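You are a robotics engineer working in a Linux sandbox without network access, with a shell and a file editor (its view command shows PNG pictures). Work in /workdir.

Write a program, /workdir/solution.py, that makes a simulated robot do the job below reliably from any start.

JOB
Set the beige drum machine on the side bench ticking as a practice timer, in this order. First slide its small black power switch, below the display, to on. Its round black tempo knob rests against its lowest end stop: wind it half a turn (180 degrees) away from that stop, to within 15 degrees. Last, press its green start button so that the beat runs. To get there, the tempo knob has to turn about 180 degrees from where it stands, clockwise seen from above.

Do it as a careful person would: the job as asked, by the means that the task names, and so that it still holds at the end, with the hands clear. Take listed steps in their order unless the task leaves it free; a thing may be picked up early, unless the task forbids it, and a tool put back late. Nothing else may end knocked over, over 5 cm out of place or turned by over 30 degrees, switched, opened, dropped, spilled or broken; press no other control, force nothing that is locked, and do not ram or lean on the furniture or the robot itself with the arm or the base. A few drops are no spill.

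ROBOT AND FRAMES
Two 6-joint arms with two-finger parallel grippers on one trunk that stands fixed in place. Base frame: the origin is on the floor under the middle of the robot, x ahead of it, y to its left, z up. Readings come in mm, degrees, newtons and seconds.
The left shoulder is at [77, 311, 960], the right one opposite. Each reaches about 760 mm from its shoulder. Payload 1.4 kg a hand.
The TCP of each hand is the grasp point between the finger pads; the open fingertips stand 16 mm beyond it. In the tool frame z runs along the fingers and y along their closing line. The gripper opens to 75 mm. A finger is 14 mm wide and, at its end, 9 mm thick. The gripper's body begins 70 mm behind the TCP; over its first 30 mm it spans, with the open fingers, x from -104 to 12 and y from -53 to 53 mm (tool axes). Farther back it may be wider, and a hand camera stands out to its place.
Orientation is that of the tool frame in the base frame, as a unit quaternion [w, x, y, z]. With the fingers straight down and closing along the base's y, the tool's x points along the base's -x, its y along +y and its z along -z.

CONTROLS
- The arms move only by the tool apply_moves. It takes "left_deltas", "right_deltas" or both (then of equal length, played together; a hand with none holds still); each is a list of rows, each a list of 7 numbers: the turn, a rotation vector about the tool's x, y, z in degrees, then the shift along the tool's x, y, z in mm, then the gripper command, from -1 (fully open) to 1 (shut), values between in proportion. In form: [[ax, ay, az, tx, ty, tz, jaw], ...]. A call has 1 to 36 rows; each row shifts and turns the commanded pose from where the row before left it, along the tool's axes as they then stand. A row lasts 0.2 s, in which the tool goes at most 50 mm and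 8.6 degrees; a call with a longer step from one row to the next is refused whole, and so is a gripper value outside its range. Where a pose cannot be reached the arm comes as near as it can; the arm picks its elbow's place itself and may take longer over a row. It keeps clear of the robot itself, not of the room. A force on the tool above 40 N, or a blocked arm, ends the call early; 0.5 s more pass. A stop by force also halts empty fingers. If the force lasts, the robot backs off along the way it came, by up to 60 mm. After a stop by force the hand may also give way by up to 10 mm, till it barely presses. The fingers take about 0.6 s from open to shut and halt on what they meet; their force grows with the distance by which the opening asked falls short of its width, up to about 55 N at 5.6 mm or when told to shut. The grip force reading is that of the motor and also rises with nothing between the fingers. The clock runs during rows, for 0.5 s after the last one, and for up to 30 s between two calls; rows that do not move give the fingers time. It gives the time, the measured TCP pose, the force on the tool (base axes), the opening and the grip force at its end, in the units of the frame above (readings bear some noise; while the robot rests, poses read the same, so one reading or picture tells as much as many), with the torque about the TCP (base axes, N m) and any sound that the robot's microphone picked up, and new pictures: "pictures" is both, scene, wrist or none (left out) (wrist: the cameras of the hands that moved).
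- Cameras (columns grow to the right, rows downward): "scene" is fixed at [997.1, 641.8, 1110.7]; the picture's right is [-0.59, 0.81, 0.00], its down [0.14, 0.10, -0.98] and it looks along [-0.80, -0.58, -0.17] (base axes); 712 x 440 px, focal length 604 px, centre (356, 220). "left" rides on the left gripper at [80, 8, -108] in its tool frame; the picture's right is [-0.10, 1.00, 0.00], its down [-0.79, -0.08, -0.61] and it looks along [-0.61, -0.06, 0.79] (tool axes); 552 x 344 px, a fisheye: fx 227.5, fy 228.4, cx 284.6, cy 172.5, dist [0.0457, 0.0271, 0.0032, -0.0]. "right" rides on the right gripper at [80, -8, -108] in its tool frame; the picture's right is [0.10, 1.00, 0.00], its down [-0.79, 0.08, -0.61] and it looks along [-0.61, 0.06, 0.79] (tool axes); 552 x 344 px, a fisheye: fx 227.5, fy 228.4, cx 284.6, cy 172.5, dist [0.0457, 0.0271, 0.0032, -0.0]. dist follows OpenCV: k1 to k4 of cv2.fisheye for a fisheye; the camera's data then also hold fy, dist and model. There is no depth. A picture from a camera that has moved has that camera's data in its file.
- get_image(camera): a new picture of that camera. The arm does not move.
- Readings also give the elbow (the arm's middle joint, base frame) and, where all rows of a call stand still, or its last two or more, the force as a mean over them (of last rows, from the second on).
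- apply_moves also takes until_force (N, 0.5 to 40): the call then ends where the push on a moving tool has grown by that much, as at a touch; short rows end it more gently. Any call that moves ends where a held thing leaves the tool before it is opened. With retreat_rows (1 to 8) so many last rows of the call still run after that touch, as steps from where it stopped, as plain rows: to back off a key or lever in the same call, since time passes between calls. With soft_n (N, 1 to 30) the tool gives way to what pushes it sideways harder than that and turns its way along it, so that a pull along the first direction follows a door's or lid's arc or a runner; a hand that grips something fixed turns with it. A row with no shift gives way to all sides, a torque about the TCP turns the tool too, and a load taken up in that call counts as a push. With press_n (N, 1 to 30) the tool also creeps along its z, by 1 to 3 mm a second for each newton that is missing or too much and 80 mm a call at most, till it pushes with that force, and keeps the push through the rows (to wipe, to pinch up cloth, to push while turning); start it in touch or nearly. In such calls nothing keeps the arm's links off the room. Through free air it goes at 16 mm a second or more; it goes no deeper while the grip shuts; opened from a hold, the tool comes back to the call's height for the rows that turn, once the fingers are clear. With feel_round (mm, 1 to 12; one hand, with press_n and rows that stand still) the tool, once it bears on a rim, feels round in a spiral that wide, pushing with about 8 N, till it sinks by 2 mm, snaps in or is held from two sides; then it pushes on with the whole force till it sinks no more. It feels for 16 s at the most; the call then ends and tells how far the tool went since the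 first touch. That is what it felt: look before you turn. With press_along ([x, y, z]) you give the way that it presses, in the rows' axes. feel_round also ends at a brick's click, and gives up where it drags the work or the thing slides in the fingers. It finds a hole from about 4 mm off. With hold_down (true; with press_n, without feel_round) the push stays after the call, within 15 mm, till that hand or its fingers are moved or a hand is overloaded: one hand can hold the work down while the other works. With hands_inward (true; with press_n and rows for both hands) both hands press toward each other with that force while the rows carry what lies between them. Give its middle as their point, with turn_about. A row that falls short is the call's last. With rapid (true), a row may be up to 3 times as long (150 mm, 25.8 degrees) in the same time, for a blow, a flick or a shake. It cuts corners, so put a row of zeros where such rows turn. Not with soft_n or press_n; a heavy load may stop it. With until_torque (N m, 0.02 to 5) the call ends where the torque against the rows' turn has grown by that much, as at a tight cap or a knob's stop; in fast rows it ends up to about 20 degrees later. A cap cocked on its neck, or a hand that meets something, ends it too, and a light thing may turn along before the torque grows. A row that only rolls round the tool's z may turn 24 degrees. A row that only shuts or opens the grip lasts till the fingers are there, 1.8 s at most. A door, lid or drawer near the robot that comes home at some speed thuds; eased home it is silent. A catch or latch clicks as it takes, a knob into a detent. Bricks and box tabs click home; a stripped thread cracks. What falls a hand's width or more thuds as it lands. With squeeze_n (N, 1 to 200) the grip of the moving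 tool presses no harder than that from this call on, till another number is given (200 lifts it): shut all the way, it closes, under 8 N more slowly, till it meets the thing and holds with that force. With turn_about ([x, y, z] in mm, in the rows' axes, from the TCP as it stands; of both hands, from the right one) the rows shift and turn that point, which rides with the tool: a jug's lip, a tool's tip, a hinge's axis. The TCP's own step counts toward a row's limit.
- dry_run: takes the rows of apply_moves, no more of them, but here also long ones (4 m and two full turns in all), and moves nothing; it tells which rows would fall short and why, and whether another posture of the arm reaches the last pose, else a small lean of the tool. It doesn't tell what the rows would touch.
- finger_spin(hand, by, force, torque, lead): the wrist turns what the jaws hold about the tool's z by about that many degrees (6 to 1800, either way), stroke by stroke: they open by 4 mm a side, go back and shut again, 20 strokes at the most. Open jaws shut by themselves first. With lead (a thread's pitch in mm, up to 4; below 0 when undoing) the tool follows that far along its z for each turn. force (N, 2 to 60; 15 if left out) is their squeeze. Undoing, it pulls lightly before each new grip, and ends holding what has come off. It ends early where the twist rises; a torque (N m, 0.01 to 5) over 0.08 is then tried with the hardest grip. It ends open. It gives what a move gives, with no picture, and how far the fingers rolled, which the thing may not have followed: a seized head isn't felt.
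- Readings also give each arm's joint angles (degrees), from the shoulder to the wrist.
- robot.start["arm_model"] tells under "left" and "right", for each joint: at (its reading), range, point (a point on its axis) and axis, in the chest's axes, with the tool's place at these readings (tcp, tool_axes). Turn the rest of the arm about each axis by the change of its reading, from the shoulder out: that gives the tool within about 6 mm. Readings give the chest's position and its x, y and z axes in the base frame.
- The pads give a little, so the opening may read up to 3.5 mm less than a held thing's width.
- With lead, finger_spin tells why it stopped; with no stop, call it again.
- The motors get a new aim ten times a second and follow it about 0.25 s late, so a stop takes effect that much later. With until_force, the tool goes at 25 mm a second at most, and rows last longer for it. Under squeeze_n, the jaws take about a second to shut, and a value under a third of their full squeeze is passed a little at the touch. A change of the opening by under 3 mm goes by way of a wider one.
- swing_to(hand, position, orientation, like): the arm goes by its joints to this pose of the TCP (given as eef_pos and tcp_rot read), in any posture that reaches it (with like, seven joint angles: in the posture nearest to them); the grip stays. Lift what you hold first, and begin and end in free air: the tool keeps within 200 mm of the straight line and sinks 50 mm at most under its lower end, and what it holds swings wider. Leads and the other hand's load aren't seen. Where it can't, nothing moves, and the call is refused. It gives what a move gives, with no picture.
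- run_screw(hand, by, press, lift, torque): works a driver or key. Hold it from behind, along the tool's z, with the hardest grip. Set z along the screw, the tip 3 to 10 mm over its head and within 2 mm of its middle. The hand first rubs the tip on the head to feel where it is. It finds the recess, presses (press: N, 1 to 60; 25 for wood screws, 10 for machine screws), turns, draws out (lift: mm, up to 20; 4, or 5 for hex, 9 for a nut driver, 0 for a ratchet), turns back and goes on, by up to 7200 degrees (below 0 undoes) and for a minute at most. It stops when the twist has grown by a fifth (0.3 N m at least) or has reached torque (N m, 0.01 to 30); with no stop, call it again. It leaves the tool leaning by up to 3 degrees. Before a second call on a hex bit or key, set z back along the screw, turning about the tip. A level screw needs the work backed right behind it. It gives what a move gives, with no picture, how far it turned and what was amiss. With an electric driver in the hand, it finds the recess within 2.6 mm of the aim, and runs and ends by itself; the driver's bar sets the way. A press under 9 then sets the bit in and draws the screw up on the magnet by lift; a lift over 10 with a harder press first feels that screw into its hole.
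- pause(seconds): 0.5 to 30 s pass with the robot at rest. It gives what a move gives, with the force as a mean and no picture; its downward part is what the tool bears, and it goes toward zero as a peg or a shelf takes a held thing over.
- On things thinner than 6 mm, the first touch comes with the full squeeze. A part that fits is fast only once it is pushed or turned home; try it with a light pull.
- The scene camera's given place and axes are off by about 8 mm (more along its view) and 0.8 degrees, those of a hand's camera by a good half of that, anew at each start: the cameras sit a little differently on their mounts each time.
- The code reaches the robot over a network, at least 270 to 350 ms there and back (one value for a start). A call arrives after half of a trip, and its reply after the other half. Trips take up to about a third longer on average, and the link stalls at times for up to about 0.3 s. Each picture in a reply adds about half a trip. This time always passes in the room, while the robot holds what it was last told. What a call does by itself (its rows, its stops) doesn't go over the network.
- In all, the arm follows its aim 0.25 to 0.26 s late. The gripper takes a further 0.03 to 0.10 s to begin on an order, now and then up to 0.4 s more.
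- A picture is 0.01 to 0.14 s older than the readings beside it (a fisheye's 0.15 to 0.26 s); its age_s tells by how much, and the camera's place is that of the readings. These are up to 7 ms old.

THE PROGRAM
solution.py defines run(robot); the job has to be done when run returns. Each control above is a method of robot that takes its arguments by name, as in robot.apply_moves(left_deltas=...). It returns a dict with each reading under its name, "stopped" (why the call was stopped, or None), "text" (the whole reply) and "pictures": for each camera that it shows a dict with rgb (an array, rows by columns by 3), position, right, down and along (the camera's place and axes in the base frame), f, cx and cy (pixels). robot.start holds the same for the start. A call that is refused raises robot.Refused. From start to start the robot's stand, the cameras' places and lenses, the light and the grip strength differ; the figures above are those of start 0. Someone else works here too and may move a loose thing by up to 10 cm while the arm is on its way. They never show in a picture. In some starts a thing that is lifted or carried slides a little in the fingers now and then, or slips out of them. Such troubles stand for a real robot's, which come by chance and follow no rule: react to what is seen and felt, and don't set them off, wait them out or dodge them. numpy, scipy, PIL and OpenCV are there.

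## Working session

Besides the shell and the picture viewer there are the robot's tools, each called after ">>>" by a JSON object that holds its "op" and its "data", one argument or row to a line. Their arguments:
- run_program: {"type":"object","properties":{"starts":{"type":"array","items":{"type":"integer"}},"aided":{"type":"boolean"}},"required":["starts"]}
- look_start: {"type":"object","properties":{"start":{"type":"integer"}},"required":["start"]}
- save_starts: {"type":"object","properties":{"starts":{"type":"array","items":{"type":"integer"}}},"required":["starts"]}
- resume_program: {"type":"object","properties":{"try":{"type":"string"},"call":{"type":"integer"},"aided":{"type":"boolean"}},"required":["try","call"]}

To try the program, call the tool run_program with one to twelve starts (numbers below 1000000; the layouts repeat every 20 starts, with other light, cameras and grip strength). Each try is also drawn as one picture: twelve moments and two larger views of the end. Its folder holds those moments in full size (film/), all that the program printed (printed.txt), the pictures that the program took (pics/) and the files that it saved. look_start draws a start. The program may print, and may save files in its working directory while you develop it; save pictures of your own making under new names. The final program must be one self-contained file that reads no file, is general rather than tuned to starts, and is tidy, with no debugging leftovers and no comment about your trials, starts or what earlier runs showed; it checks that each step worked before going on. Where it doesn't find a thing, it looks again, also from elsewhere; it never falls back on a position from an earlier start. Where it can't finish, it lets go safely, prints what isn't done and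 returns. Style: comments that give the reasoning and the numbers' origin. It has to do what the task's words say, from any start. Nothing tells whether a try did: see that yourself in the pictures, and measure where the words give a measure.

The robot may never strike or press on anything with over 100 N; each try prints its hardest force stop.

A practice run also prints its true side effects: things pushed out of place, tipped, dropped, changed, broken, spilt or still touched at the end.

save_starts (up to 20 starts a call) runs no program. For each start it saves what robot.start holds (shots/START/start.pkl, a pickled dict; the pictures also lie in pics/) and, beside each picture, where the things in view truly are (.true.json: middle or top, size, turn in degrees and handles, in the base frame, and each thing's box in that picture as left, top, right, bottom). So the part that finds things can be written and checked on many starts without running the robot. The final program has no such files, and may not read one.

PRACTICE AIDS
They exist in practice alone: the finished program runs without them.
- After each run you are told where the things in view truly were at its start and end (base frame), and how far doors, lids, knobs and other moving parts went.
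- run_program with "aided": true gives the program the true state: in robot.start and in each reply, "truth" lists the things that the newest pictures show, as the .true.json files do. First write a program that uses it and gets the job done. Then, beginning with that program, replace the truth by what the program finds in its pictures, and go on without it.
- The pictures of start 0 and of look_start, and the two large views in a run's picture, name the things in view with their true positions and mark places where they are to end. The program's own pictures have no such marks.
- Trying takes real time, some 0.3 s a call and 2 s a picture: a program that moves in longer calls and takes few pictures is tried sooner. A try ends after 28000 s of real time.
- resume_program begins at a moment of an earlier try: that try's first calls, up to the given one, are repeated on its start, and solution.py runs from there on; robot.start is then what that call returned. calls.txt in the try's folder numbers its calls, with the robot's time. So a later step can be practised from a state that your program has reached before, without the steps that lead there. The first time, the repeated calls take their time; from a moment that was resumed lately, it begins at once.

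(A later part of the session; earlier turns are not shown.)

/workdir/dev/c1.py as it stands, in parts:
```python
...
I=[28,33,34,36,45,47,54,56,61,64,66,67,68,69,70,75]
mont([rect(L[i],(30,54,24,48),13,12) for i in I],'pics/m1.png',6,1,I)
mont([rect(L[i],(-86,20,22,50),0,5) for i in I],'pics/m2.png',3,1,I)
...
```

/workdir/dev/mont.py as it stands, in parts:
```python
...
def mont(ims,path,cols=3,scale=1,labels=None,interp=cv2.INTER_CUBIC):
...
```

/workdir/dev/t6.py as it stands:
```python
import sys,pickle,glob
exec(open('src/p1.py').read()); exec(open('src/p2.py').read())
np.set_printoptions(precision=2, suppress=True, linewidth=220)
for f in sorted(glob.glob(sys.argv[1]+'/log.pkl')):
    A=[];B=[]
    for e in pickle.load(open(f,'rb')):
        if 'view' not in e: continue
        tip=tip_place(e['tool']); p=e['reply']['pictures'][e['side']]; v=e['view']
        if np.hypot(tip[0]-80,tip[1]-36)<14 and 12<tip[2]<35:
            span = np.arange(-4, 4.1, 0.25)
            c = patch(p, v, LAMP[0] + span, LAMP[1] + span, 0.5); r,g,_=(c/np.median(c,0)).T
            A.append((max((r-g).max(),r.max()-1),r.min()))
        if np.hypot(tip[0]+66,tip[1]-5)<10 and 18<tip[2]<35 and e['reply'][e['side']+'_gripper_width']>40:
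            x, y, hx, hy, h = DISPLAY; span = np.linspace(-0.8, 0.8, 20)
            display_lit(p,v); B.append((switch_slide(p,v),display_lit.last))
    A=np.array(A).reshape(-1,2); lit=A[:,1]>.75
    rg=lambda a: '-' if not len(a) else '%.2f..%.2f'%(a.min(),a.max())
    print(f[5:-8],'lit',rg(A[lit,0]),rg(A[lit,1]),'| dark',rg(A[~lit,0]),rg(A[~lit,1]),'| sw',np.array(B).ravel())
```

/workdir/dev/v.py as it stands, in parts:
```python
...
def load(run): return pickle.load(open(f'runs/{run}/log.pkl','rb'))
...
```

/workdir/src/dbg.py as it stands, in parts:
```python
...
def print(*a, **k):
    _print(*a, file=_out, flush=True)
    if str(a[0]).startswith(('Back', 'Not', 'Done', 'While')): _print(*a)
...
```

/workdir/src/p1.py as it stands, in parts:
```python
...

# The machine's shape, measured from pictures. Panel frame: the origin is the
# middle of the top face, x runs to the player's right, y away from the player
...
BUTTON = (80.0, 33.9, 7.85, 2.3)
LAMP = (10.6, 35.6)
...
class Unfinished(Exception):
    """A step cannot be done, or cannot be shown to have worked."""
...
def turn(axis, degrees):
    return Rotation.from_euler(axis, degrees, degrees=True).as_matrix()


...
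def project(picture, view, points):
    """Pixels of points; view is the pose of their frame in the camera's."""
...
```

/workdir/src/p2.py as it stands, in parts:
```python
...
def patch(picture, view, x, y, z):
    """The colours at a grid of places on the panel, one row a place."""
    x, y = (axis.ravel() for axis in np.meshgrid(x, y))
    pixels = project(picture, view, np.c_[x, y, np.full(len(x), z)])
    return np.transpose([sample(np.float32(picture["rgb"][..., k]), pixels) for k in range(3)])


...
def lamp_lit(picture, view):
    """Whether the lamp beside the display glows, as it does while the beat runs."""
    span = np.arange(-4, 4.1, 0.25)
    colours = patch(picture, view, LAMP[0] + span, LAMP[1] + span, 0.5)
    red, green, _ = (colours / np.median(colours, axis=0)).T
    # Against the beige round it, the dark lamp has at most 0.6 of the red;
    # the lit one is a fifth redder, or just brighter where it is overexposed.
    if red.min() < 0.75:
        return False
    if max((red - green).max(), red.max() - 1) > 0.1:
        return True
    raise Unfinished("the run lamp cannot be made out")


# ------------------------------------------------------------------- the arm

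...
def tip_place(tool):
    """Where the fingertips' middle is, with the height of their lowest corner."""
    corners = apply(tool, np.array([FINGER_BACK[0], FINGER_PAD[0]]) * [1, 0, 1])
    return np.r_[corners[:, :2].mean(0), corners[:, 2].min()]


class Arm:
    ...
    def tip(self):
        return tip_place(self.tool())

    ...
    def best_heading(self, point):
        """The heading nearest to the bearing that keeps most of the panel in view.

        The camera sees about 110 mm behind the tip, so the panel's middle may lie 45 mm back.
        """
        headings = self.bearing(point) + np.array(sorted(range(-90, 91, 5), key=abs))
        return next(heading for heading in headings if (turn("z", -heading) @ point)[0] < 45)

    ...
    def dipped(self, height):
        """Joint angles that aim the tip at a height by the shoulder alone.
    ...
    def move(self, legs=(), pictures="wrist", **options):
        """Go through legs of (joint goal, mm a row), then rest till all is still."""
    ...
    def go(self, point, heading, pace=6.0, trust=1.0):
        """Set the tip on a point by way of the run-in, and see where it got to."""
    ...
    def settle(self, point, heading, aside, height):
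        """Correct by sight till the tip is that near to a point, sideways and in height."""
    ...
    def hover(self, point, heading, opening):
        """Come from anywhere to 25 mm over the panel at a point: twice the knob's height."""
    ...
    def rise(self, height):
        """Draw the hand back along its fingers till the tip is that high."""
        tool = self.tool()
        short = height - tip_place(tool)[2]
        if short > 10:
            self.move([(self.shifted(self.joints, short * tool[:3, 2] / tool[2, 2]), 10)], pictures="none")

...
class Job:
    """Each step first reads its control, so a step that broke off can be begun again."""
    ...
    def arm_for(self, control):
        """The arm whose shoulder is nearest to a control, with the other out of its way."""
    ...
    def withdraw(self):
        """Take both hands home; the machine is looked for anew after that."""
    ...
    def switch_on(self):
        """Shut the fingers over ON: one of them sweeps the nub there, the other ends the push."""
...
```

>>> {"op": "run_program", "data": {
  "starts": [20,21,22,123,244,365,486,607]
}}

```text
start 20: the program ran to its end; ended at 190 s after 49 calls; force stops 0; side effects: none; picture: runs/021_start20/film.png
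truly, at the start (base frame, mm): tempo knob middle [546.0, -42.0, 792.0], turned to 0.0 degrees (shut 0.0, open 270.0); start button middle [544.0, -80.0, 786.0], slid to -0.0 (shut 0.0, open 2.0); kick pad middle [474.0, 69.0, 787.0], slid to -0.0 (shut 0.0, open 2.0); clap pad middle [474.0, -69.0, 787.0], slid to -0.0 (shut 0.0, open 2.0); snare pad middle [474.0, 23.0, 787.0], slid to -0.0 (shut 0.0, open 2.0); hat pad middle [474.0, -23.0, 787.0], slid to -0.0 (shut 0.0, open 2.0); drum machine middle [510.0, 0.0, 770.0], turned -90.0 degrees
truly, at the end (base frame, mm): drum machine power switch middle [515.0, 65.0, 788.0], slid to 11.0 (shut 0.0, open 11.0); tempo knob middle [548.0, -44.0, 792.0], turned to 182.6 degrees (shut 0.0, open 270.0); start button middle [546.0, -82.0, 786.0], slid to -0.0 (shut 0.0, open 2.0); clap pad middle [476.0, -71.0, 787.0], slid to -0.0 (shut 0.0, open 2.0); kick pad middle [475.0, 67.0, 787.0], slid to -0.0 (shut 0.0, open 2.0); hat pad middle [476.0, -25.0, 787.0], slid to -0.0 (shut 0.0, open 2.0); snare pad middle [475.0, 21.0, 787.0], slid to -0.0 (shut 0.0, open 2.0); drum machine middle [512.0, -2.0, 770.0], turned -90.0 degrees
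truly, parts that move: tempo knob turns from 0 (shut) to 270 (open) degrees: 0 at the start, 0 to 182.6 on the way, 182.6 at the end; start button slides from 0 (shut) to 2 (open) mm: -0 at the start, -0 to 1.5 on the way, -0 at the end; kick pad slides from 0 (shut) to 2 (open) mm: -0 at the start, -0 to -0 on the way, -0 at the end; clap pad slides from 0 (shut) to 2 (open) mm: -0 at the start, -0 to -0 on the way, -0 at the end; snare pad slides from 0 (shut) to 2 (open) mm: -0 at the start, -0 to -0 on the way, -0 at the end; hat pad slides from 0 (shut) to 2 (open) mm: -0 at the start, -0 to -0 on the way, -0 at the end; drum machine power switch slides from 0 (shut) to 11 (open) mm: 0 at the start, 0 to 11 on the way, 11 at the end; record button slides from 0 (shut) to 2 (open) mm: -0 at the start, -0 to -0 on the way, -0 at the end
Done: switched on, knob wound half a turn, beat running.

start 21: the program ran to its end; ended at 190 s after 49 calls; force stops 0; side effects: none; picture: runs/021_start21/film.png
truly, at the start (base frame, mm): drum machine power switch middle [414.0, 78.0, 788.0], slid to 0.0 (shut 0.0, open 11.0); tempo knob middle [446.0, -42.0, 792.0], turned to 0.0 degrees (shut 0.0, open 270.0); start button middle [444.0, -80.0, 786.0], slid to -0.0 (shut 0.0, open 2.0); clap pad middle [374.0, -69.0, 787.0], slid to -0.0 (shut 0.0, open 2.0); hat pad middle [374.0, -23.0, 787.0], slid to -0.0 (shut 0.0, open 2.0); snare pad middle [374.0, 23.0, 787.0], slid to -0.0 (shut 0.0, open 2.0); drum machine middle [410.0, 0.0, 770.0], turned -90.0 degrees; kick pad middle [374.0, 69.0, 787.0], slid to -0.0 (shut 0.0, open 2.0); blue jack plug middle [597.0, 430.0, 759.0], turned 126.0 degrees; blue jack plug middle [597.0, 370.0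, 759.0], turned -129.0 degrees; recorder power switch middle [609.0, -234.0, 786.0], slid to 0.0 (shut 0.0, open 11.0)
truly, at the end (base frame, mm): drum machine power switch middle [415.0, 65.0, 788.0], slid to 11.0 (shut 0.0, open 11.0); tempo knob middle [447.0, -44.0, 792.0], turned to 180.8 degrees (shut 0.0, open 270.0); start button middle [445.0, -82.0, 786.0], slid to -0.0 (shut 0.0, open 2.0); clap pad middle [375.0, -72.0, 787.0], slid to -0.0 (shut 0.0, open 2.0); kick pad middle [375.0, 66.0, 787.0], slid to -0.0 (shut 0.0, open 2.0); hat pad middle [375.0, -26.0, 787.0], slid to -0.0 (shut 0.0, open 2.0); snare pad middle [375.0, 20.0, 787.0], slid to -0.0 (shut 0.0, open 2.0); recorder power switch middle [609.0, -234.0, 786.0], slid to 0.0 (shut 0.0, open 11.0); yellow jack plug middle [597.0, 280.0, 759.0], turned 126.0 degrees; blue jack plug middle [597.0, 370.0, 759.0], turned -129.0 degrees; yellow jack plug middle [597.0, 220.0, 759.0], turned -129.0 degrees; orange usb stick middle [562.0, 140.0, 757.0], turned -90.0 degrees; headphone plug middle [610.0, -367.0, 759.0], turned 90.0 degrees; drum machine middle [411.0, -2.0, 770.0], turned -90.0 degrees; play button middle [640.0, -259.0, 784.0], slid to -0.0 (shut 0.0, open 2.0); record button middle [631.0, -210.0, 784.0], slid to -0.0 (shut 0.0, open 2.0)
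truly, parts that move: drum machine power switch slides from 0 (shut) to 11 (open) mm: 0 at the start, 0 to 11 on the way, 11 at the end; tempo knob turns from 0 (shut) to 270 (open) degrees: 0 at the start, 0 to 180.8 on the way, 180.8 at the end; start button slides from 0 (shut) to 2 (open) mm: -0 at the start, -0 to 1.5 on the way, -0 at the end; clap pad slides from 0 (shut) to 2 (open) mm: -0 at the start, -0 to -0 on the way, -0 at the end; hat pad slides from 0 (shut) to 2 (open) mm: -0 at the start, -0 to -0 on the way, -0 at the end; snare pad slides from 0 (shut) to 2 (open) mm: -0 at the start, -0 to -0 on the way, -0 at the end; kick pad slides from 0 (shut) to 2 (open) mm: -0 at the start, -0 to -0 on the way, -0 at the end; recorder power switch slides from 0 (shut) to 11 (open) mm: 0 at the start, 0 to 0 on the way, 0 at the end
Done: switched on, knob wound half a turn, beat running.

start 22: the program ran to its end; ended at 205 s after 53 calls; force stops 0; side effects: none; picture: runs/021_start22/film.png
truly, at the start (base frame, mm): tempo knob middle [496.0, -42.0, 792.0], turned to 0.0 degrees (shut 0.0, open 270.0); start button middle [494.0, -80.0, 786.0], slid to -0.0 (shut 0.0, open 2.0); clap pad middle [424.0, -69.0, 787.0], slid to -0.0 (shut 0.0, open 2.0); hat pad middle [424.0, -23.0, 787.0], slid to -0.0 (shut 0.0, open 2.0); snare pad middle [424.0, 23.0, 787.0], slid to -0.0 (shut 0.0, open 2.0); drum machine middle [460.0, 0.0, 770.0], turned -90.0 degrees; kick pad middle [424.0, 69.0, 787.0], slid to -0.0 (shut 0.0, open 2.0)
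truly, at the end (base frame, mm): drum machine power switch middle [464.0, 66.0, 788.0], slid to 11.0 (shut 0.0, open 11.0); tempo knob middle [496.0, -43.0, 792.0], turned to 179.8 degrees (shut 0.0, open 270.0); start button middle [494.0, -81.0, 786.0], slid to -0.0 (shut 0.0, open 2.0); clap pad middle [424.0, -70.0, 787.0], slid to -0.0 (shut 0.0, open 2.0); kick pad middle [424.0, 68.0, 787.0], slid to -0.0 (shut 0.0, open 2.0); hat pad middle [424.0, -24.0, 787.0], slid to -0.0 (shut 0.0, open 2.0); snare pad middle [424.0, 22.0, 787.0], slid to -0.0 (shut 0.0, open 2.0); drum machine middle [460.0, -1.0, 770.0], turned -90.0 degrees; recorder power switch middle [659.0, -234.0, 786.0], slid to 0.0 (shut 0.0, open 11.0); yellow jack plug middle [647.0, 280.0, 759.0], turned 126.0 degrees; blue jack plug middle [647.0, 370.0, 759.0], turned -129.0 degrees; orange usb stick middle [612.0, 140.0, 757.0], turned -90.0 degrees; yellow jack plug middle [647.0, 220.0, 759.0], turned -129.0 degrees; headphone plug middle [660.0, -367.0, 759.0], turned 90.0 degrees; blue jack plug middle [647.0, 430.0, 759.0], turned 126.0 degrees; record button middle [681.0, -210.0, 784.0], slid to -0.0 (shut 0.0, open 2.0)
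truly, parts that move: tempo knob turns from 0 (shut) to 270 (open) degrees: 0 at the start, 0 to 179.8 on the way, 179.8 at the end; start button slides from 0 (shut) to 2 (open) mm: -0 at the start, -0 to 1.5 on the way, -0 at the end; clap pad slides from 0 (shut) to 2 (open) mm: -0 at the start, -0 to -0 on the way, -0 at the end; hat pad slides from 0 (shut) to 2 (open) mm: -0 at the start, -0 to -0 on the way, -0 at the end; snare pad slides from 0 (shut) to 2 (open) mm: -0 at the start, -0 to -0 on the way, -0 at the end; kick pad slides from 0 (shut) to 2 (open) mm: -0 at the start, -0 to -0 on the way, -0 at the end; drum machine power switch slides from 0 (shut) to 11 (open) mm: 0 at the start, 0 to 11 on the way, 11 at the end; recorder power switch slides from 0 (shut) to 11 (open) mm: 0 at the start, 0 to 0 on the way, 0 at the end
Done: switched on, knob wound half a turn, beat running.

start 123: the program ran to its end; ended at 190 s after 50 calls; force stops 0; side effects: none; picture: runs/021_start123/film.png
truly, at the start (base frame, mm): drum machine power switch middle [514.0, 78.0, 788.0], slid to 0.0 (shut 0.0, open 11.0); tempo knob middle [546.0, -42.0, 792.0], turned to 0.0 degrees (shut 0.0, open 270.0); start button middle [544.0, -80.0, 786.0], slid to -0.0 (shut 0.0, open 2.0); clap pad middle [474.0, -69.0, 787.0], slid to -0.0 (shut 0.0, open 2.0); hat pad middle [474.0, -23.0, 787.0], slid to -0.0 (shut 0.0, open 2.0); snare pad middle [474.0, 23.0, 787.0], slid to -0.0 (shut 0.0, open 2.0); kick pad middle [474.0, 69.0, 787.0], slid to -0.0 (shut 0.0, open 2.0); drum machine middle [510.0, 0.0, 770.0], turned -90.0 degrees
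truly, at the end (base frame, mm): drum machine power switch middle [515.0, 66.0, 788.0], slid to 11.0 (shut 0.0, open 11.0); tempo knob middle [547.0, -43.0, 792.0], turned to 183.0 degrees (shut 0.0, open 270.0); start button middle [545.0, -81.0, 786.0], slid to -0.0 (shut 0.0, open 2.0); clap pad middle [475.0, -70.0, 787.0], slid to -0.0 (shut 0.0, open 2.0); kick pad middle [475.0, 68.0, 787.0], slid to -0.0 (shut 0.0, open 2.0); hat pad middle [475.0, -24.0, 787.0], slid to -0.0 (shut 0.0, open 2.0); snare pad middle [475.0, 22.0, 787.0], slid to -0.0 (shut 0.0, open 2.0); drum machine middle [511.0, -1.0, 770.0], turned -90.0 degrees
truly, parts that move: drum machine power switch slides from 0 (shut) to 11 (open) mm: 0 at the start, 0 to 11 on the way, 11 at the end; tempo knob turns from 0 (shut) to 270 (open) degrees: 0 at the start, 0 to 183 on the way, 183 at the end; start button slides from 0 (shut) to 2 (open) mm: -0 at the start, -0 to 1.5 on the way, -0 at the end; clap pad slides from 0 (shut) to 2 (open) mm: -0 at the start, -0 to -0 on the way, -0 at the end; hat pad slides from 0 (shut) to 2 (open) mm: -0 at the start, -0 to -0 on the way, -0 at the end; snare pad slides from 0 (shut) to 2 (open) mm: -0 at the start, -0 to -0 on the way, -0 at the end; kick pad slides from 0 (shut) to 2 (open) mm: -0 at the start, -0 to -0 on the way, -0 at the end; record button slides from 0 (shut) to 2 (open) mm: -0 at the start, -0 to -0 on the way, -0 at the end
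Done: switched on, knob wound half a turn, beat running.

start 244: the program ran to its end; ended at 212 s after 56 calls; force stops 0; side effects: none; picture: runs/021_start244/film.png
truly, at the start (base frame, mm): drum machine power switch middle [414.0, 78.0, 788.0], slid to 0.0 (shut 0.0, open 11.0); tempo knob middle [446.0, -42.0, 792.0], turned to 0.0 degrees (shut 0.0, open 270.0); start button middle [444.0, -80.0, 786.0], slid to -0.0 (shut 0.0, open 2.0); clap pad middle [374.0, -69.0, 787.0], slid to -0.0 (shut 0.0, open 2.0); hat pad middle [374.0, -23.0, 787.0], slid to -0.0 (shut 0.0, open 2.0); snare pad middle [374.0, 23.0, 787.0], slid to -0.0 (shut 0.0, open 2.0); drum machine middle [410.0, 0.0, 770.0], turned -90.0 degrees; kick pad middle [374.0, 69.0, 787.0], slid to -0.0 (shut 0.0, open 2.0); blue jack plug middle [597.0, 430.0, 759.0], turned 126.0 degrees; blue jack plug middle [597.0, 370.0, 759.0], turned -129.0 degrees
truly, at the end (base frame, mm): drum machine power switch middle [414.0, 65.0, 788.0], slid to 11.0 (shut 0.0, open 11.0); tempo knob middle [446.0, -43.0, 792.0], turned to 178.2 degrees (shut 0.0, open 270.0); start button middle [444.0, -81.0, 786.0], slid to -0.0 (shut 0.0, open 2.0); clap pad middle [374.0, -71.0, 787.0], slid to -0.0 (shut 0.0, open 2.0); kick pad middle [374.0, 67.0, 787.0], slid to -0.0 (shut 0.0, open 2.0); hat pad middle [374.0, -25.0, 787.0], slid to -0.0 (shut 0.0, open 2.0); snare pad middle [374.0, 21.0, 787.0], slid to -0.0 (shut 0.0, open 2.0); recorder power switch middle [609.0, -234.0, 786.0], slid to 0.0 (shut 0.0, open 11.0); yellow jack plug middle [597.0, 280.0, 759.0], turned 126.0 degrees; blue jack plug middle [597.0, 370.0, 759.0], turned -129.0 degrees; yellow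 jack plug middle [597.0, 220.0, 759.0], turned -129.0 degrees; orange usb stick middle [562.0, 140.0, 757.0], turned -90.0 degrees; headphone plug middle [610.0, -367.0, 759.0], turned 90.0 degrees; drum machine middle [410.0, -2.0, 770.0], turned -90.0 degrees; play button middle [640.0, -259.0, 784.0], slid to -0.0 (shut 0.0, open 2.0); record button middle [631.0, -210.0, 784.0], slid to -0.0 (shut 0.0, open 2.0)
truly, parts that move: drum machine power switch slides from 0 (shut) to 11 (open) mm: 0 at the start, 0 to 11 on the way, 11 at the end; tempo knob turns from 0 (shut) to 270 (open) degrees: 0 at the start, 0 to 178.2 on the way, 178.2 at the end; start button slides from 0 (shut) to 2 (open) mm: -0 at the start, -0 to 1.5 on the way, -0 at the end; clap pad slides from 0 (shut) to 2 (open) mm: -0 at the start, -0 to -0 on the way, -0 at the end; hat pad slides from 0 (shut) to 2 (open) mm: -0 at the start, -0 to -0 on the way, -0 at the end; snare pad slides from 0 (shut) to 2 (open) mm: -0 at the start, -0 to -0 on the way, -0 at the end; kick pad slides from 0 (shut) to 2 (open) mm: -0 at the start, -0 to -0 on the way, -0 at the end; record button slides from 0 (shut) to 2 (open) mm: -0 at the start, -0 to -0 on the way, -0 at the end
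Done: switched on, knob wound half a turn, beat running.

start 365: the program ran to its end; ended at 196 s after 51 calls; force stops 0; side effects: none; picture: runs/021_start365/film.png
truly, at the start (base frame, mm): drum machine power switch middle [464.0, 78.0, 788.0], slid to 0.0 (shut 0.0, open 11.0); tempo knob middle [496.0, -42.0, 792.0], turned to 0.0 degrees (shut 0.0, open 270.0); start button middle [494.0, -80.0, 786.0], slid to -0.0 (shut 0.0, open 2.0); kick pad middle [424.0, 69.0, 787.0], slid to -0.0 (shut 0.0, open 2.0); clap pad middle [424.0, -69.0, 787.0], slid to -0.0 (shut 0.0, open 2.0); snare pad middle [424.0, 23.0, 787.0], slid to -0.0 (shut 0.0, open 2.0); hat pad middle [424.0, -23.0, 787.0], slid to -0.0 (shut 0.0, open 2.0); drum machine middle [460.0, 0.0, 770.0], turned -90.0 degrees; orange usb stick middle [612.0, 140.0, 757.0], turned -90.0 degrees; yellow jack plug middle [647.0, 220.0, 759.0], turned -129.0 degrees
truly, at the end (base frame, mm): drum machine power switch middle [465.0, 65.0, 788.0], slid to 11.0 (shut 0.0, open 11.0); tempo knob middle [497.0, -44.0, 792.0], turned to 179.5 degrees (shut 0.0, open 270.0); start button middle [495.0, -82.0, 786.0], slid to -0.0 (shut 0.0, open 2.0); clap pad middle [425.0, -71.0, 787.0], slid to -0.0 (shut 0.0, open 2.0); kick pad middle [425.0, 67.0, 787.0], slid to -0.0 (shut 0.0, open 2.0); hat pad middle [425.0, -25.0, 787.0], slid to -0.0 (shut 0.0, open 2.0); snare pad middle [425.0, 21.0, 787.0], slid to -0.0 (shut 0.0, open 2.0); drum machine middle [461.0, -2.0, 770.0], turned -90.0 degrees; recorder power switch middle [659.0, -234.0, 786.0], slid to 0.0 (shut 0.0, open 11.0); yellow jack plug middle [647.0, 280.0, 759.0], turned 126.0 degrees; blue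 jack plug middle [647.0, 370.0, 759.0], turned -129.0 degrees; orange usb stick middle [612.0, 140.0, 757.0], turned -90.0 degrees; yellow jack plug middle [647.0, 220.0, 759.0], turned -129.0 degrees; headphone plug middle [660.0, -367.0, 759.0], turned 90.0 degrees; blue jack plug middle [647.0, 430.0, 759.0], turned 126.0 degrees; record button middle [681.0, -210.0, 784.0], slid to -0.0 (shut 0.0, open 2.0)
truly, parts that move: drum machine power switch slides from 0 (shut) to 11 (open) mm: 0 at the start, 0 to 11 on the way, 11 at the end; tempo knob turns from 0 (shut) to 270 (open) degrees: 0 at the start, 0 to 179.5 on the way, 179.5 at the end; start button slides from 0 (shut) to 2 (open) mm: -0 at the start, -0 to 1.5 on the way, -0 at the end; kick pad slides from 0 (shut) to 2 (open) mm: -0 at the start, -0 to -0 on the way, -0 at the end; clap pad slides from 0 (shut) to 2 (open) mm: -0 at the start, -0 to -0 on the way, -0 at the end; snare pad slides from 0 (shut) to 2 (open) mm: -0 at the start, -0 to -0 on the way, -0 at the end; hat pad slides from 0 (shut) to 2 (open) mm: -0 at the start, -0 to -0 on the way, -0 at the end; record button slides from 0 (shut) to 2 (open) mm: -0 at the start, -0 to -0 on the way, -0 at the end
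Done: switched on, knob wound half a turn, beat running.

start 486: the program ran to its end; ended at 192 s after 50 calls; force stops 0; side effects: none; picture: runs/021_start486/film.png
truly, at the start (base frame, mm): drum machine power switch middle [514.0, 78.0, 788.0], slid to 0.0 (shut 0.0, open 11.0); tempo knob middle [546.0, -42.0, 792.0], turned to 0.0 degrees (shut 0.0, open 270.0); start button middle [544.0, -80.0, 786.0], slid to -0.0 (shut 0.0, open 2.0); clap pad middle [474.0, -69.0, 787.0], slid to -0.0 (shut 0.0, open 2.0); hat pad middle [474.0, -23.0, 787.0], slid to -0.0 (shut 0.0, open 2.0); snare pad middle [474.0, 23.0, 787.0], slid to -0.0 (shut 0.0, open 2.0); kick pad middle [474.0, 69.0, 787.0], slid to -0.0 (shut 0.0, open 2.0); drum machine middle [510.0, 0.0, 770.0], turned -90.0 degrees
truly, at the end (base frame, mm): drum machine power switch middle [515.0, 65.0, 788.0], slid to 11.0 (shut 0.0, open 11.0); tempo knob middle [548.0, -43.0, 792.0], turned to 178.6 degrees (shut 0.0, open 270.0); start button middle [546.0, -81.0, 786.0], slid to -0.0 (shut 0.0, open 2.0); clap pad middle [476.0, -71.0, 787.0], slid to -0.0 (shut 0.0, open 2.0); kick pad middle [475.0, 67.0, 787.0], slid to -0.0 (shut 0.0, open 2.0); hat pad middle [476.0, -25.0, 787.0], slid to -0.0 (shut 0.0, open 2.0); snare pad middle [476.0, 21.0, 787.0], slid to -0.0 (shut 0.0, open 2.0); drum machine middle [512.0, -2.0, 770.0], turned -90.0 degrees
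truly, parts that move: drum machine power switch slides from 0 (shut) to 11 (open) mm: 0 at the start, 0 to 11 on the way, 11 at the end; tempo knob turns from 0 (shut) to 270 (open) degrees: 0 at the start, 0 to 178.6 on the way, 178.6 at the end; start button slides from 0 (shut) to 2 (open) mm: -0 at the start, -0 to 1.5 on the way, -0 at the end; clap pad slides from 0 (shut) to 2 (open) mm: -0 at the start, -0 to -0 on the way, -0 at the end; hat pad slides from 0 (shut) to 2 (open) mm: -0 at the start, -0 to -0 on the way, -0 at the end; snare pad slides from 0 (shut) to 2 (open) mm: -0 at the start, -0 to -0 on the way, -0 at the end; kick pad slides from 0 (shut) to 2 (open) mm: -0 at the start, -0 to -0 on the way, -0 at the end; record button slides from 0 (shut) to 2 (open) mm: -0 at the start, -0 to -0 on the way, -0 at the end
Done: switched on, knob wound half a turn, beat running.

start 607: the program ran to its end; ended at 210 s after 53 calls; force stops 0; side effects: none; picture: runs/021_start607/film.png
truly, at the start (base frame, mm): drum machine power switch middle [414.0, 78.0, 788.0], slid to 0.0 (shut 0.0, open 11.0); tempo knob middle [446.0, -42.0, 792.0], turned to 0.0 degrees (shut 0.0, open 270.0); start button middle [444.0, -80.0, 786.0], slid to -0.0 (shut 0.0, open 2.0); clap pad middle [374.0, -69.0, 787.0], slid to -0.0 (shut 0.0, open 2.0); hat pad middle [374.0, -23.0, 787.0], slid to -0.0 (shut 0.0, open 2.0); snare pad middle [374.0, 23.0, 787.0], slid to -0.0 (shut 0.0, open 2.0); kick pad middle [374.0, 69.0, 787.0], slid to -0.0 (shut 0.0, open 2.0); drum machine middle [410.0, 0.0, 770.0], turned -90.0 degrees; blue jack plug middle [597.0, 430.0, 759.0], turned 126.0 degrees; blue jack plug middle [597.0, 370.0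, 759.0], turned -129.0 degrees
truly, at the end (base frame, mm): drum machine power switch middle [414.0, 66.0, 788.0], slid to 11.0 (shut 0.0, open 11.0); tempo knob middle [446.0, -43.0, 792.0], turned to 178.1 degrees (shut 0.0, open 270.0); start button middle [443.0, -81.0, 786.0], slid to -0.0 (shut 0.0, open 2.0); clap pad middle [374.0, -70.0, 787.0], slid to -0.0 (shut 0.0, open 2.0); kick pad middle [374.0, 68.0, 787.0], slid to -0.0 (shut 0.0, open 2.0); hat pad middle [374.0, -24.0, 787.0], slid to -0.0 (shut 0.0, open 2.0); snare pad middle [374.0, 22.0, 787.0], slid to -0.0 (shut 0.0, open 2.0); recorder power switch middle [609.0, -234.0, 786.0], slid to 0.0 (shut 0.0, open 11.0); yellow jack plug middle [597.0, 280.0, 759.0], turned 126.0 degrees; blue jack plug middle [597.0, 370.0, 759.0], turned -129.0 degrees; yellow jack plug middle [597.0, 220.0, 759.0], turned -129.0 degrees; orange usb stick middle [562.0, 140.0, 757.0], turned -90.0 degrees; headphone plug middle [610.0, -367.0, 759.0], turned 90.0 degrees; drum machine middle [410.0, -1.0, 770.0], turned -90.0 degrees; play button middle [640.0, -259.0, 784.0], slid to -0.0 (shut 0.0, open 2.0); record button middle [631.0, -210.0, 784.0], slid to -0.0 (shut 0.0, open 2.0)
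truly, parts that move: drum machine power switch slides from 0 (shut) to 11 (open) mm: 0 at the start, 0 to 11 on the way, 11 at the end; tempo knob turns from 0 (shut) to 270 (open) degrees: 0 at the start, 0 to 178.1 on the way, 178.1 at the end; start button slides from 0 (shut) to 2 (open) mm: -0 at the start, -0 to 1.5 on the way, -0 at the end; clap pad slides from 0 (shut) to 2 (open) mm: -0 at the start, -0 to -0 on the way, -0 at the end; hat pad slides from 0 (shut) to 2 (open) mm: -0 at the start, -0 to -0 on the way, -0 at the end; snare pad slides from 0 (shut) to 2 (open) mm: -0 at the start, -0 to -0 on the way, -0 at the end; kick pad slides from 0 (shut) to 2 (open) mm: -0 at the start, -0 to -0 on the way, -0 at the end; record button slides from 0 (shut) to 2 (open) mm: -0 at the start, -0 to -0 on the way, -0 at the end
Done: switched on, knob wound half a turn, beat running.
```

```bash
cd /workdir && cat > dev/st.py <<'E'
import sys,pickle,glob,re
exec(open('src/p1.py').read()); exec(open('src/p2.py').read())
sys.path.insert(0,'dev'); from mont import mont
np.set_printoptions(precision=2, suppress=True, linewidth=220)
def rect(e,box,z=0,s=3):
    p=e['reply']['pictures'][e['side']]
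    X,Y=np.meshgrid(np.arange(box[0],box[1],1/s),np.arange(box[3],box[2],-1/s))
    uv=project(p,e['view'],np.dstack([X,Y,0*X+z])).astype(np.float32)
    return cv2.remap(p['rgb'],uv[...,0],uv[...,1],cv2.INTER_CUBIC)
ims=[];lab=[]
for f in sorted(glob.glob(sys.argv[1])):
    L=pickle.load(open(f+'/log.pkl','rb')); T=open(f+'/trace.txt').read()
    sc=np.array(re.findall(r'(\d\.\d\d)/(\d\.\d\d) sl',T),float)
    V=[e for e in L if 'view' in e]; tips=np.array([tip_place(e['tool']) for e in V])
    kn=(np.hypot(tips[:,0]-42,tips[:,1]-36)<12); sw=(np.hypot(tips[:,0]+66,tips[:,1]-5)<12)
    print(f[9:],'share %.2f like %.2f'%(*sc.min(0),),'minz sw %.1f knob %.1f'%(tips[sw,2].min(),tips[kn,2].min()),'heard',[h for h in re.findall(r'heard: (.*)',T)],'back',T.count('Backing'),re.findall(r'offsets.*\] \[(.*)\]',T)[0].replace('np.int64','').replace('(','').replace(')',''))
    ims.append(rect(V[-1],(-100,60,-5,55),0.5,2.5)); lab.append(f[9:])
mont(ims,'pics/m1.png',4,1,lab)
E
python dev/st.py 'runs/021_*'; python dev/t6.py 'runs/021_*'
```

```text
start123 share 0.76 like 0.68 minz sw 2.4 knob 1.6 heard ['click', 'click'] back 0 224, 227, 225
start20 share 0.83 like 0.67 minz sw 1.0 knob 3.3 heard ['click', 'click'] back 0 227, 224, 224
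start21 share 0.88 like 0.74 minz sw 0.7 knob 4.3 heard ['click', 'click'] back 0 224, 226, 224
start22 share 0.86 like 0.74 minz sw 2.0 knob 2.4 heard ['click', 'click, click, click', 'click'] back 0 226, 227, 224
start244 share 0.87 like 0.73 minz sw 0.9 knob 2.8 heard ['click', 'click, click', 'click'] back 0 226, 225, 226
start365 share 0.83 like 0.71 minz sw 1.5 knob 0.7 heard ['click', 'click'] back 0 225, 226, 225
start486 share 0.79 like 0.67 minz sw 1.5 knob 2.1 heard ['click', 'click'] back 0 227, 226, 226
start607 share 0.91 like 0.74 minz sw 1.5 knob 2.1 heard ['click', 'click'] back 0 227, 226, 225
021_start123 lit 0.45..0.45 0.91..0.91 | dark 0.07..0.07 0.44..0.44 | sw [-0.25  0.3  10.5   1.18]
021_start20 lit 0.59..0.59 0.87..0.87 | dark 0.06..0.06 0.41..0.41 | sw [-0.25  0.29 10.75  1.18]
021_start21 lit 0.50..0.50 0.96..0.96 | dark 0.06..0.06 0.19..0.19 | sw [ 0.    0.34 11.    1.31]
021_start22 lit 0.30..0.30 0.91..0.91 | dark 0.04..0.05 0.62..0.65 | sw [-0.25  0.34 10.75  1.15]
021_start244 lit 0.18..0.18 0.94..0.94 | dark 0.04..0.05 0.57..0.60 | sw [-0.25  0.33 11.    1.06]
021_start365 lit 0.58..0.58 0.92..0.92 | dark 0.04..0.04 0.36..0.36 | sw [-0.25  0.33 11.25  1.32]
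021_start486 lit 0.37..0.37 0.92..0.92 | dark 0.05..0.05 0.30..0.30 | sw [ 0.    0.29 11.    1.07]
021_start607 lit 0.55..0.55 0.92..0.92 | dark 0.04..0.04 0.39..0.39 | sw [-0.25  0.32 10.75  1.33]
```

View /workdir/pics/m1.png

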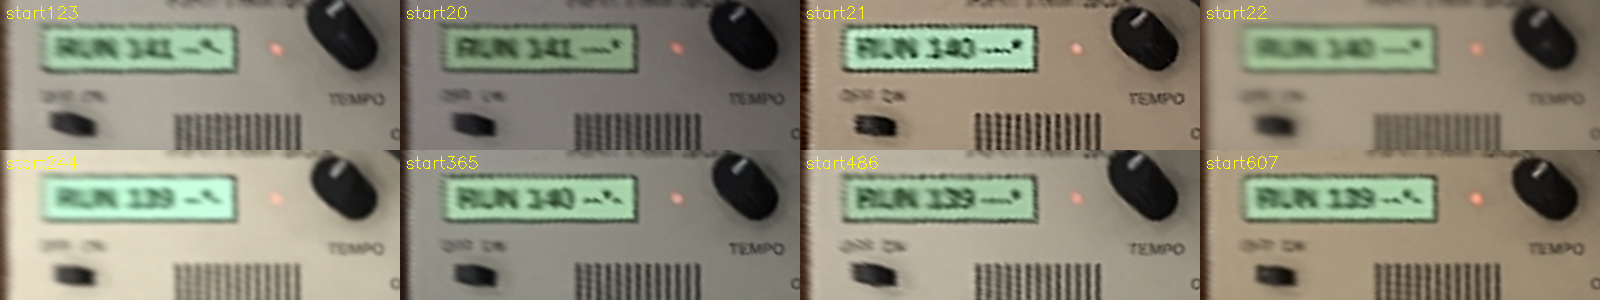

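```bash
cd /workdir && python - <<'E'
s=open('src/p2.py').read()
a=s.index('    # Against the beige round it'); b=s.index('# ------------------------------------------------------------------- the arm')
s=s[:a]+'''    # Against the beige round it, the lamp is a dark dot when off, and a redder
    # or, if overexposed, a brighter one when lit. Grain alone stays under a tenth.
    shade, glow = 1 - red.min(), max((red - green).max(), red.max() - 1)
    if not max(shade, glow) > 0.1:
        raise Unfinished("the run lamp cannot be made out")
    return glow > shade


'''+s[b:]
open('src/p2.py','w').write(s)
E
cat > dev/e2.py <<'E'

def run(robot):
    job=Job(robot); job.switch_on()
    arm=job.arm_for(BUTTON); point=np.array([*BUTTON[:2], BUTTON[3]]); heading=arm.best_heading(point)
    point+=turn("z", heading) @ [4.5, 0, 0]
    arm.hover(point,heading,0)
    R={}
    for rep in range(8):
      for name in ('2.3','3.3','4.5','2+5'):
        arm.settle(point+[0,0,7],heading,2,2)
        l0=lamp_lit(*arm.sight); t0=arm.tip()
        down,up=arm.dipped(point[2]-20),arm.dipped(point[2]+30)
        legs=[(down,float(name))] if '+' not in name else [(arm.dipped(point[2]-3),2),(down,4.5)]
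        try:
            arm.move(legs,pictures='none'); h=arm.reply.get('heard')
            arm.move([(up,8)],pictures='none'); h2=arm.reply.get('heard'); arm.go(point+[0,0,23],heading); l2=lamp_lit(*arm.sight)
        except Unfinished as w:
            print('Done',name,w); arm.rise(30); continue
        R.setdefault(name,[]).append('%s%d/%d'%('ok' if l2!=l0 else 'BAD',(h or '').count('click'),(h2 or '').count('click')))
        print('RES',name,R[name][-1],t0)
    for k in R: print('Done',k,*R[k])
    job.withdraw()
E
cat src/p1.py src/p2.py dev/e2.py src/dbg.py > solution.py
```

```text
(no output)
```

>>> {"op": "run_program", "data": {
  "starts": [22,244,10],
  "aided": true
}}

```text
start 22: the program ran to its end; ended at 534 s after 149 calls; force stops 0; side effects: none; picture: runs/022_start22/film.png
truly, at the start (base frame, mm): tempo knob middle [496.0, -42.0, 792.0], turned to 0.0 degrees (shut 0.0, open 270.0); start button middle [494.0, -80.0, 786.0], slid to -0.0 (shut 0.0, open 2.0); clap pad middle [424.0, -69.0, 787.0], slid to -0.0 (shut 0.0, open 2.0); hat pad middle [424.0, -23.0, 787.0], slid to -0.0 (shut 0.0, open 2.0); snare pad middle [424.0, 23.0, 787.0], slid to -0.0 (shut 0.0, open 2.0); drum machine middle [460.0, 0.0, 770.0], turned -90.0 degrees; kick pad middle [424.0, 69.0, 787.0], slid to -0.0 (shut 0.0, open 2.0)
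truly, at the end (base frame, mm): drum machine power switch middle [464.0, 66.0, 788.0], slid to 11.0 (shut 0.0, open 11.0); tempo knob middle [496.0, -43.0, 792.0], turned to 0.0 degrees (shut 0.0, open 270.0); start button middle [494.0, -81.0, 786.0], slid to -0.0 (shut 0.0, open 2.0); clap pad middle [424.0, -70.0, 787.0], slid to -0.0 (shut 0.0, open 2.0); kick pad middle [424.0, 68.0, 787.0], slid to -0.0 (shut 0.0, open 2.0); hat pad middle [424.0, -24.0, 787.0], slid to -0.0 (shut 0.0, open 2.0); snare pad middle [424.0, 22.0, 787.0], slid to -0.0 (shut 0.0, open 2.0); drum machine middle [460.0, -1.0, 770.0], turned -90.0 degrees; recorder power switch middle [659.0, -234.0, 786.0], slid to 0.0 (shut 0.0, open 11.0); yellow jack plug middle [647.0, 280.0, 759.0], turned 126.0 degrees; orange usb stick middle [612.0, 140.0, 757.0], turned -90.0 degrees; blue jack plug middle [647.0, 370.0, 759.0], turned -129.0 degrees; yellow jack plug middle [647.0, 220.0, 759.0], turned -129.0 degrees; headphone plug middle [660.0, -367.0, 759.0], turned 90.0 degrees; blue jack plug middle [647.0, 430.0, 759.0], turned 126.0 degrees; record button middle [681.0, -210.0, 784.0], slid to -0.0 (shut 0.0, open 2.0)
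truly, parts that move: tempo knob turns from 0 (shut) to 270 (open) degrees: 0 at the start, 0 to 0 on the way, 0 at the end; start button slides from 0 (shut) to 2 (open) mm: -0 at the start, -0 to 1.5 on the way, -0 at the end; clap pad slides from 0 (shut) to 2 (open) mm: -0 at the start, -0 to -0 on the way, -0 at the end; hat pad slides from 0 (shut) to 2 (open) mm: -0 at the start, -0 to -0 on the way, -0 at the end; snare pad slides from 0 (shut) to 2 (open) mm: -0 at the start, -0 to -0 on the way, -0 at the end; kick pad slides from 0 (shut) to 2 (open) mm: -0 at the start, -0 to -0 on the way, -0 at the end; drum machine power switch slides from 0 (shut) to 11 (open) mm: 0 at the start, 0 to 11 on the way, 11 at the end; recorder power switch slides from 0 (shut) to 11 (open) mm: 0 at the start, 0 to 0 on the way, 0 at the end
Done 2.3 ok1/0 ok1/0 ok1/0 ok1/0 BAD2/0 BAD1/0 BAD2/0 ok1/0
Done 3.3 ok1/0 ok1/0 ok1/0 ok1/0 ok1/0 ok1/0 BAD2/0 ok1/0
Done 4.5 ok1/0 ok1/0 ok1/0 ok1/0 ok1/0 BAD1/0 ok1/0 ok1/0
Done 2+5 ok1/0 ok1/0 ok1/0 ok1/0 ok1/0 ok1/0 ok1/0 ok1/0

start 244: the program ran to its end; ended at 352 s after 100 calls; force stops 0; side effects: none; picture: runs/022_start244/film.png
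truly, at the start (base frame, mm): drum machine power switch middle [414.0, 78.0, 788.0], slid to 0.0 (shut 0.0, open 11.0); tempo knob middle [446.0, -42.0, 792.0], turned to 0.0 degrees (shut 0.0, open 270.0); start button middle [444.0, -80.0, 786.0], slid to -0.0 (shut 0.0, open 2.0); clap pad middle [374.0, -69.0, 787.0], slid to -0.0 (shut 0.0, open 2.0); hat pad middle [374.0, -23.0, 787.0], slid to -0.0 (shut 0.0, open 2.0); snare pad middle [374.0, 23.0, 787.0], slid to -0.0 (shut 0.0, open 2.0); drum machine middle [410.0, 0.0, 770.0], turned -90.0 degrees; kick pad middle [374.0, 69.0, 787.0], slid to -0.0 (shut 0.0, open 2.0); blue jack plug middle [597.0, 430.0, 759.0], turned 126.0 degrees; blue jack plug middle [597.0, 370.0, 759.0], turned -129.0 degrees
truly, at the end (base frame, mm): drum machine power switch middle [414.0, 66.0, 788.0], slid to 11.0 (shut 0.0, open 11.0); tempo knob middle [446.0, -43.0, 792.0], turned to 0.0 degrees (shut 0.0, open 270.0); start button middle [444.0, -81.0, 786.0], slid to -0.0 (shut 0.0, open 2.0); clap pad middle [374.0, -70.0, 787.0], slid to -0.0 (shut 0.0, open 2.0); hat pad middle [374.0, -24.0, 787.0], slid to -0.0 (shut 0.0, open 2.0); drum machine middle [410.0, -1.0, 770.0], turned -90.0 degrees; snare pad middle [374.0, 22.0, 787.0], slid to -0.0 (shut 0.0, open 2.0); kick pad middle [374.0, 68.0, 787.0], slid to -0.0 (shut 0.0, open 2.0); recorder power switch middle [609.0, -234.0, 786.0], slid to 0.0 (shut 0.0, open 11.0); record button middle [631.0, -210.0, 784.0], slid to -0.0 (shut 0.0, open 2.0); recorder phantom power button middle [635.0, -235.0, 784.0], slid to -0.0 (shut 0.0, open 2.0); orange usb stick middle [562.0, 140.0, 757.0], turned -90.0 degrees; field recorder middle [660.0, -230.0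, 768.0], turned -79.0 degrees; play button middle [640.0, -259.0, 784.0], slid to -0.0 (shut 0.0, open 2.0); headphone plug middle [610.0, -367.0, 759.0], turned 90.0 degrees; yellow jack plug middle [597.0, 220.0, 759.0], turned -129.0 degrees
truly, parts that move: drum machine power switch slides from 0 (shut) to 11 (open) mm: 0 at the start, 0 to 11 on the way, 11 at the end; tempo knob turns from 0 (shut) to 270 (open) degrees: 0 at the start, 0 to 0 on the way, 0 at the end; start button slides from 0 (shut) to 2 (open) mm: -0 at the start, -0 to 1.5 on the way, -0 at the end; clap pad slides from 0 (shut) to 2 (open) mm: -0 at the start, -0 to -0 on the way, -0 at the end; hat pad slides from 0 (shut) to 2 (open) mm: -0 at the start, -0 to -0 on the way, -0 at the end; snare pad slides from 0 (shut) to 2 (open) mm: -0 at the start, -0 to -0 on the way, -0 at the end; kick pad slides from 0 (shut) to 2 (open) mm: -0 at the start, -0 to -0 on the way, -0 at the end; record button slides from 0 (shut) to 2 (open) mm: -0 at the start, -0 to -0 on the way, -0 at the end
Done 3.3 the run lamp cannot be made out
Done 2+5 the run lamp cannot be made out
Traceback (most recent call last):
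  File "solution.py", line 880, in run
    try: _run(_Proxy(robot))
         ~~~~^^^^^^^^^^^^^^^
  File "solution.py", line 821, in run
    l0=lamp_lit(*arm.sight); t0=arm.tip()
  File "solution.py", line 390, in lamp_lit
    raise Unfinished("the run lamp cannot be made out")
<run_path>.Unfinished: the run lamp cannot be made out

start 10: the program ran to its end; ended at 553 s after 151 calls; force stops 0; side effects: none; picture: runs/022_start10/film.png
truly, at the start (base frame, mm): drum machine power switch middle [414.0, 78.0, 788.0], slid to 0.0 (shut 0.0, open 11.0); tempo knob middle [446.0, -42.0, 792.0], turned to 0.0 degrees (shut 0.0, open 270.0); start button middle [444.0, -80.0, 786.0], slid to -0.0 (shut 0.0, open 2.0); clap pad middle [374.0, -69.0, 787.0], slid to -0.0 (shut 0.0, open 2.0); hat pad middle [374.0, -23.0, 787.0], slid to -0.0 (shut 0.0, open 2.0); snare pad middle [374.0, 23.0, 787.0], slid to -0.0 (shut 0.0, open 2.0); drum machine middle [410.0, 0.0, 770.0], turned -90.0 degrees; kick pad middle [374.0, 69.0, 787.0], slid to -0.0 (shut 0.0, open 2.0); blue jack plug middle [597.0, 430.0, 759.0], turned 126.0 degrees; blue jack plug middle [597.0, 370.0, 759.0], turned -129.0 degrees
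truly, at the end (base frame, mm): drum machine power switch middle [414.0, 66.0, 788.0], slid to 11.0 (shut 0.0, open 11.0); tempo knob middle [446.0, -43.0, 792.0], turned to 0.0 degrees (shut 0.0, open 270.0); start button middle [444.0, -81.0, 786.0], slid to -0.0 (shut 0.0, open 2.0); clap pad middle [374.0, -70.0, 787.0], slid to -0.0 (shut 0.0, open 2.0); kick pad middle [374.0, 68.0, 787.0], slid to -0.0 (shut 0.0, open 2.0); hat pad middle [374.0, -24.0, 787.0], slid to -0.0 (shut 0.0, open 2.0); snare pad middle [374.0, 22.0, 787.0], slid to -0.0 (shut 0.0, open 2.0); recorder power switch middle [609.0, -234.0, 786.0], slid to 0.0 (shut 0.0, open 11.0); yellow jack plug middle [597.0, 280.0, 759.0], turned 126.0 degrees; blue jack plug middle [597.0, 370.0, 759.0], turned -129.0 degrees; yellow jack plug middle [597.0, 220.0, 759.0], turned -129.0 degrees; orange usb stick middle [562.0, 140.0, 757.0], turned -90.0 degrees; headphone plug middle [610.0, -367.0, 759.0], turned 90.0 degrees; drum machine middle [410.0, -1.0, 770.0], turned -90.0 degrees; record button middle [631.0, -210.0, 784.0], slid to -0.0 (shut 0.0, open 2.0); play button middle [640.0, -259.0, 784.0], slid to -0.0 (shut 0.0, open 2.0)
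truly, parts that move: drum machine power switch slides from 0 (shut) to 11 (open) mm: 0 at the start, 0 to 11 on the way, 11 at the end; tempo knob turns from 0 (shut) to 270 (open) degrees: 0 at the start, 0 to 0 on the way, 0 at the end; start button slides from 0 (shut) to 2 (open) mm: -0 at the start, -0 to 1.5 on the way, -0 at the end; clap pad slides from 0 (shut) to 2 (open) mm: -0 at the start, -0 to -0 on the way, -0 at the end; hat pad slides from 0 (shut) to 2 (open) mm: -0 at the start, -0 to -0 on the way, -0 at the end; snare pad slides from 0 (shut) to 2 (open) mm: -0 at the start, -0 to -0 on the way, -0 at the end; kick pad slides from 0 (shut) to 2 (open) mm: -0 at the start, -0 to -0 on the way, -0 at the end; record button slides from 0 (shut) to 2 (open) mm: -0 at the start, -0 to -0 on the way, -0 at the end
Done 2.3 ok1/0 ok1/0 ok1/0 BAD1/0 ok1/0 ok1/0 ok1/0 ok1/0
Done 3.3 ok1/0 ok1/0 ok1/0 ok1/0 ok1/0 ok1/0 ok1/0 ok1/0
Done 4.5 ok1/0 ok1/0 ok1/0 ok1/0 ok1/0 ok1/0 ok1/0 BAD2/0
Done 2+5 ok1/0 ok1/0 ok1/0 BAD1/0 ok1/0 ok1/0 ok1/0 ok1/0
```

```bash
cd /workdir && python - <<'E'
import sys,pickle
exec(open('src/p1.py').read()); exec(open('src/p2.py').read())
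sys.path.insert(0,'dev'); from mont import mont
np.set_printoptions(precision=2, suppress=True, linewidth=220)
def rect(e,box,z=0,s=3):
    p=e['reply']['pictures'][e['side']]
    X,Y=np.meshgrid(np.arange(box[0],box[1],1/s),np.arange(box[3],box[2],-1/s))
    uv=project(p,e['view'],np.dstack([X,Y,0*X+z])).astype(np.float32)
    return cv2.remap(p['rgb'],uv[...,0],uv[...,1],cv2.INTER_CUBIC)
L=pickle.load(open('runs/022_start244/log.pkl','rb')); ims=[];lab=[]
for i,e in enumerate(L):
    if e.get('side')=='right' and i>68:
        p=e['reply']['pictures']['right']; span=np.arange(-4,4.1,.25)
        c=patch(p,e['view'],LAMP[0]+span,LAMP[1]+span,.5); m=np.median(c,0); r,g,b=(c/m).T
        print(i,'z %.0f'%tip_place(e['tool'])[2],m,'shade %.2f red %.2f bright %.2f'%(1-r.min(),(r-g).max(),r.max()-1),c[(r-g).argmax()])
        ims.append(rect(e,(-88,22,22,50),.5,4)); lab.append(i)
mont(ims,'pics/m1.png',3,1,lab)
E
```

```text
71 z 25 [196.   187.87 167.7 ] shade 0.47 red 0.01 bright 0.04 [118.18 112.23  96.13]
72 z 10 [195.74 187.14 166.62] shade 0.52 red 0.02 bright 0.04 [93.33 86.3  71.27]
75 z 25 [217.41 200.87 178.65] shade 0.05 red 0.13 bright 0.15 [250.84 205.07 183.23]
76 z 9 [200.02 183.91 163.72] shade 0.06 red 0.14 bright 0.19 [237.72 192.92 173.92]
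79 z 25 [203.05 195.02 173.62] shade 0.45 red 0.01 bright 0.05 [111.09 104.08  87.03]
80 z 9 [209.98 201.86 179.45] shade 0.54 red 0.01 bright 0.04 [97.19 91.19 75.1 ]
83 z 27 [214.07 197.1  175.56] shade 0.06 red 0.13 bright 0.16 [248.28 203.3  182.32]
84 z 10 [222.49 206.34 183.98] shade 0.04 red 0.10 bright 0.13 [251.93 211.98 191.95]
87 z 23 [195.7  187.78 167.3 ] shade 0.45 red 0.01 bright 0.04 [107.93 101.    84.95]
88 z 10 [194.33 186.53 166.14] shade 0.54 red 0.01 bright 0.04 [104.79  97.87  81.87]
91 z 25 [222.09 204.12 181.95] shade 0.07 red 0.11 bright 0.13 [251.76 207.94 185.97]
92 z 10 [223.65 204.75 181.86] shade 0.08 red 0.12 bright 0.13 [253.74 208.2  186.17]
95 z 26 [210.27 201.4  179.52] shade 0.43 red 0.01 bright 0.05 [149.   141.23 123.09]
96 z 8 [188.27 180.56 160.89] shade 0.48 red 0.01 bright 0.07 [97.41 91.34 75.34]
99 z 25 [211.17 192.75 171.22] shade 0.06 red 0.14 bright 0.17 [247.6  199.01 178.  ]
100 z 9 [235.07 218.2  194.57] shade 0.04 red 0.07 bright 0.08 [254.98 222.   199.98]
```

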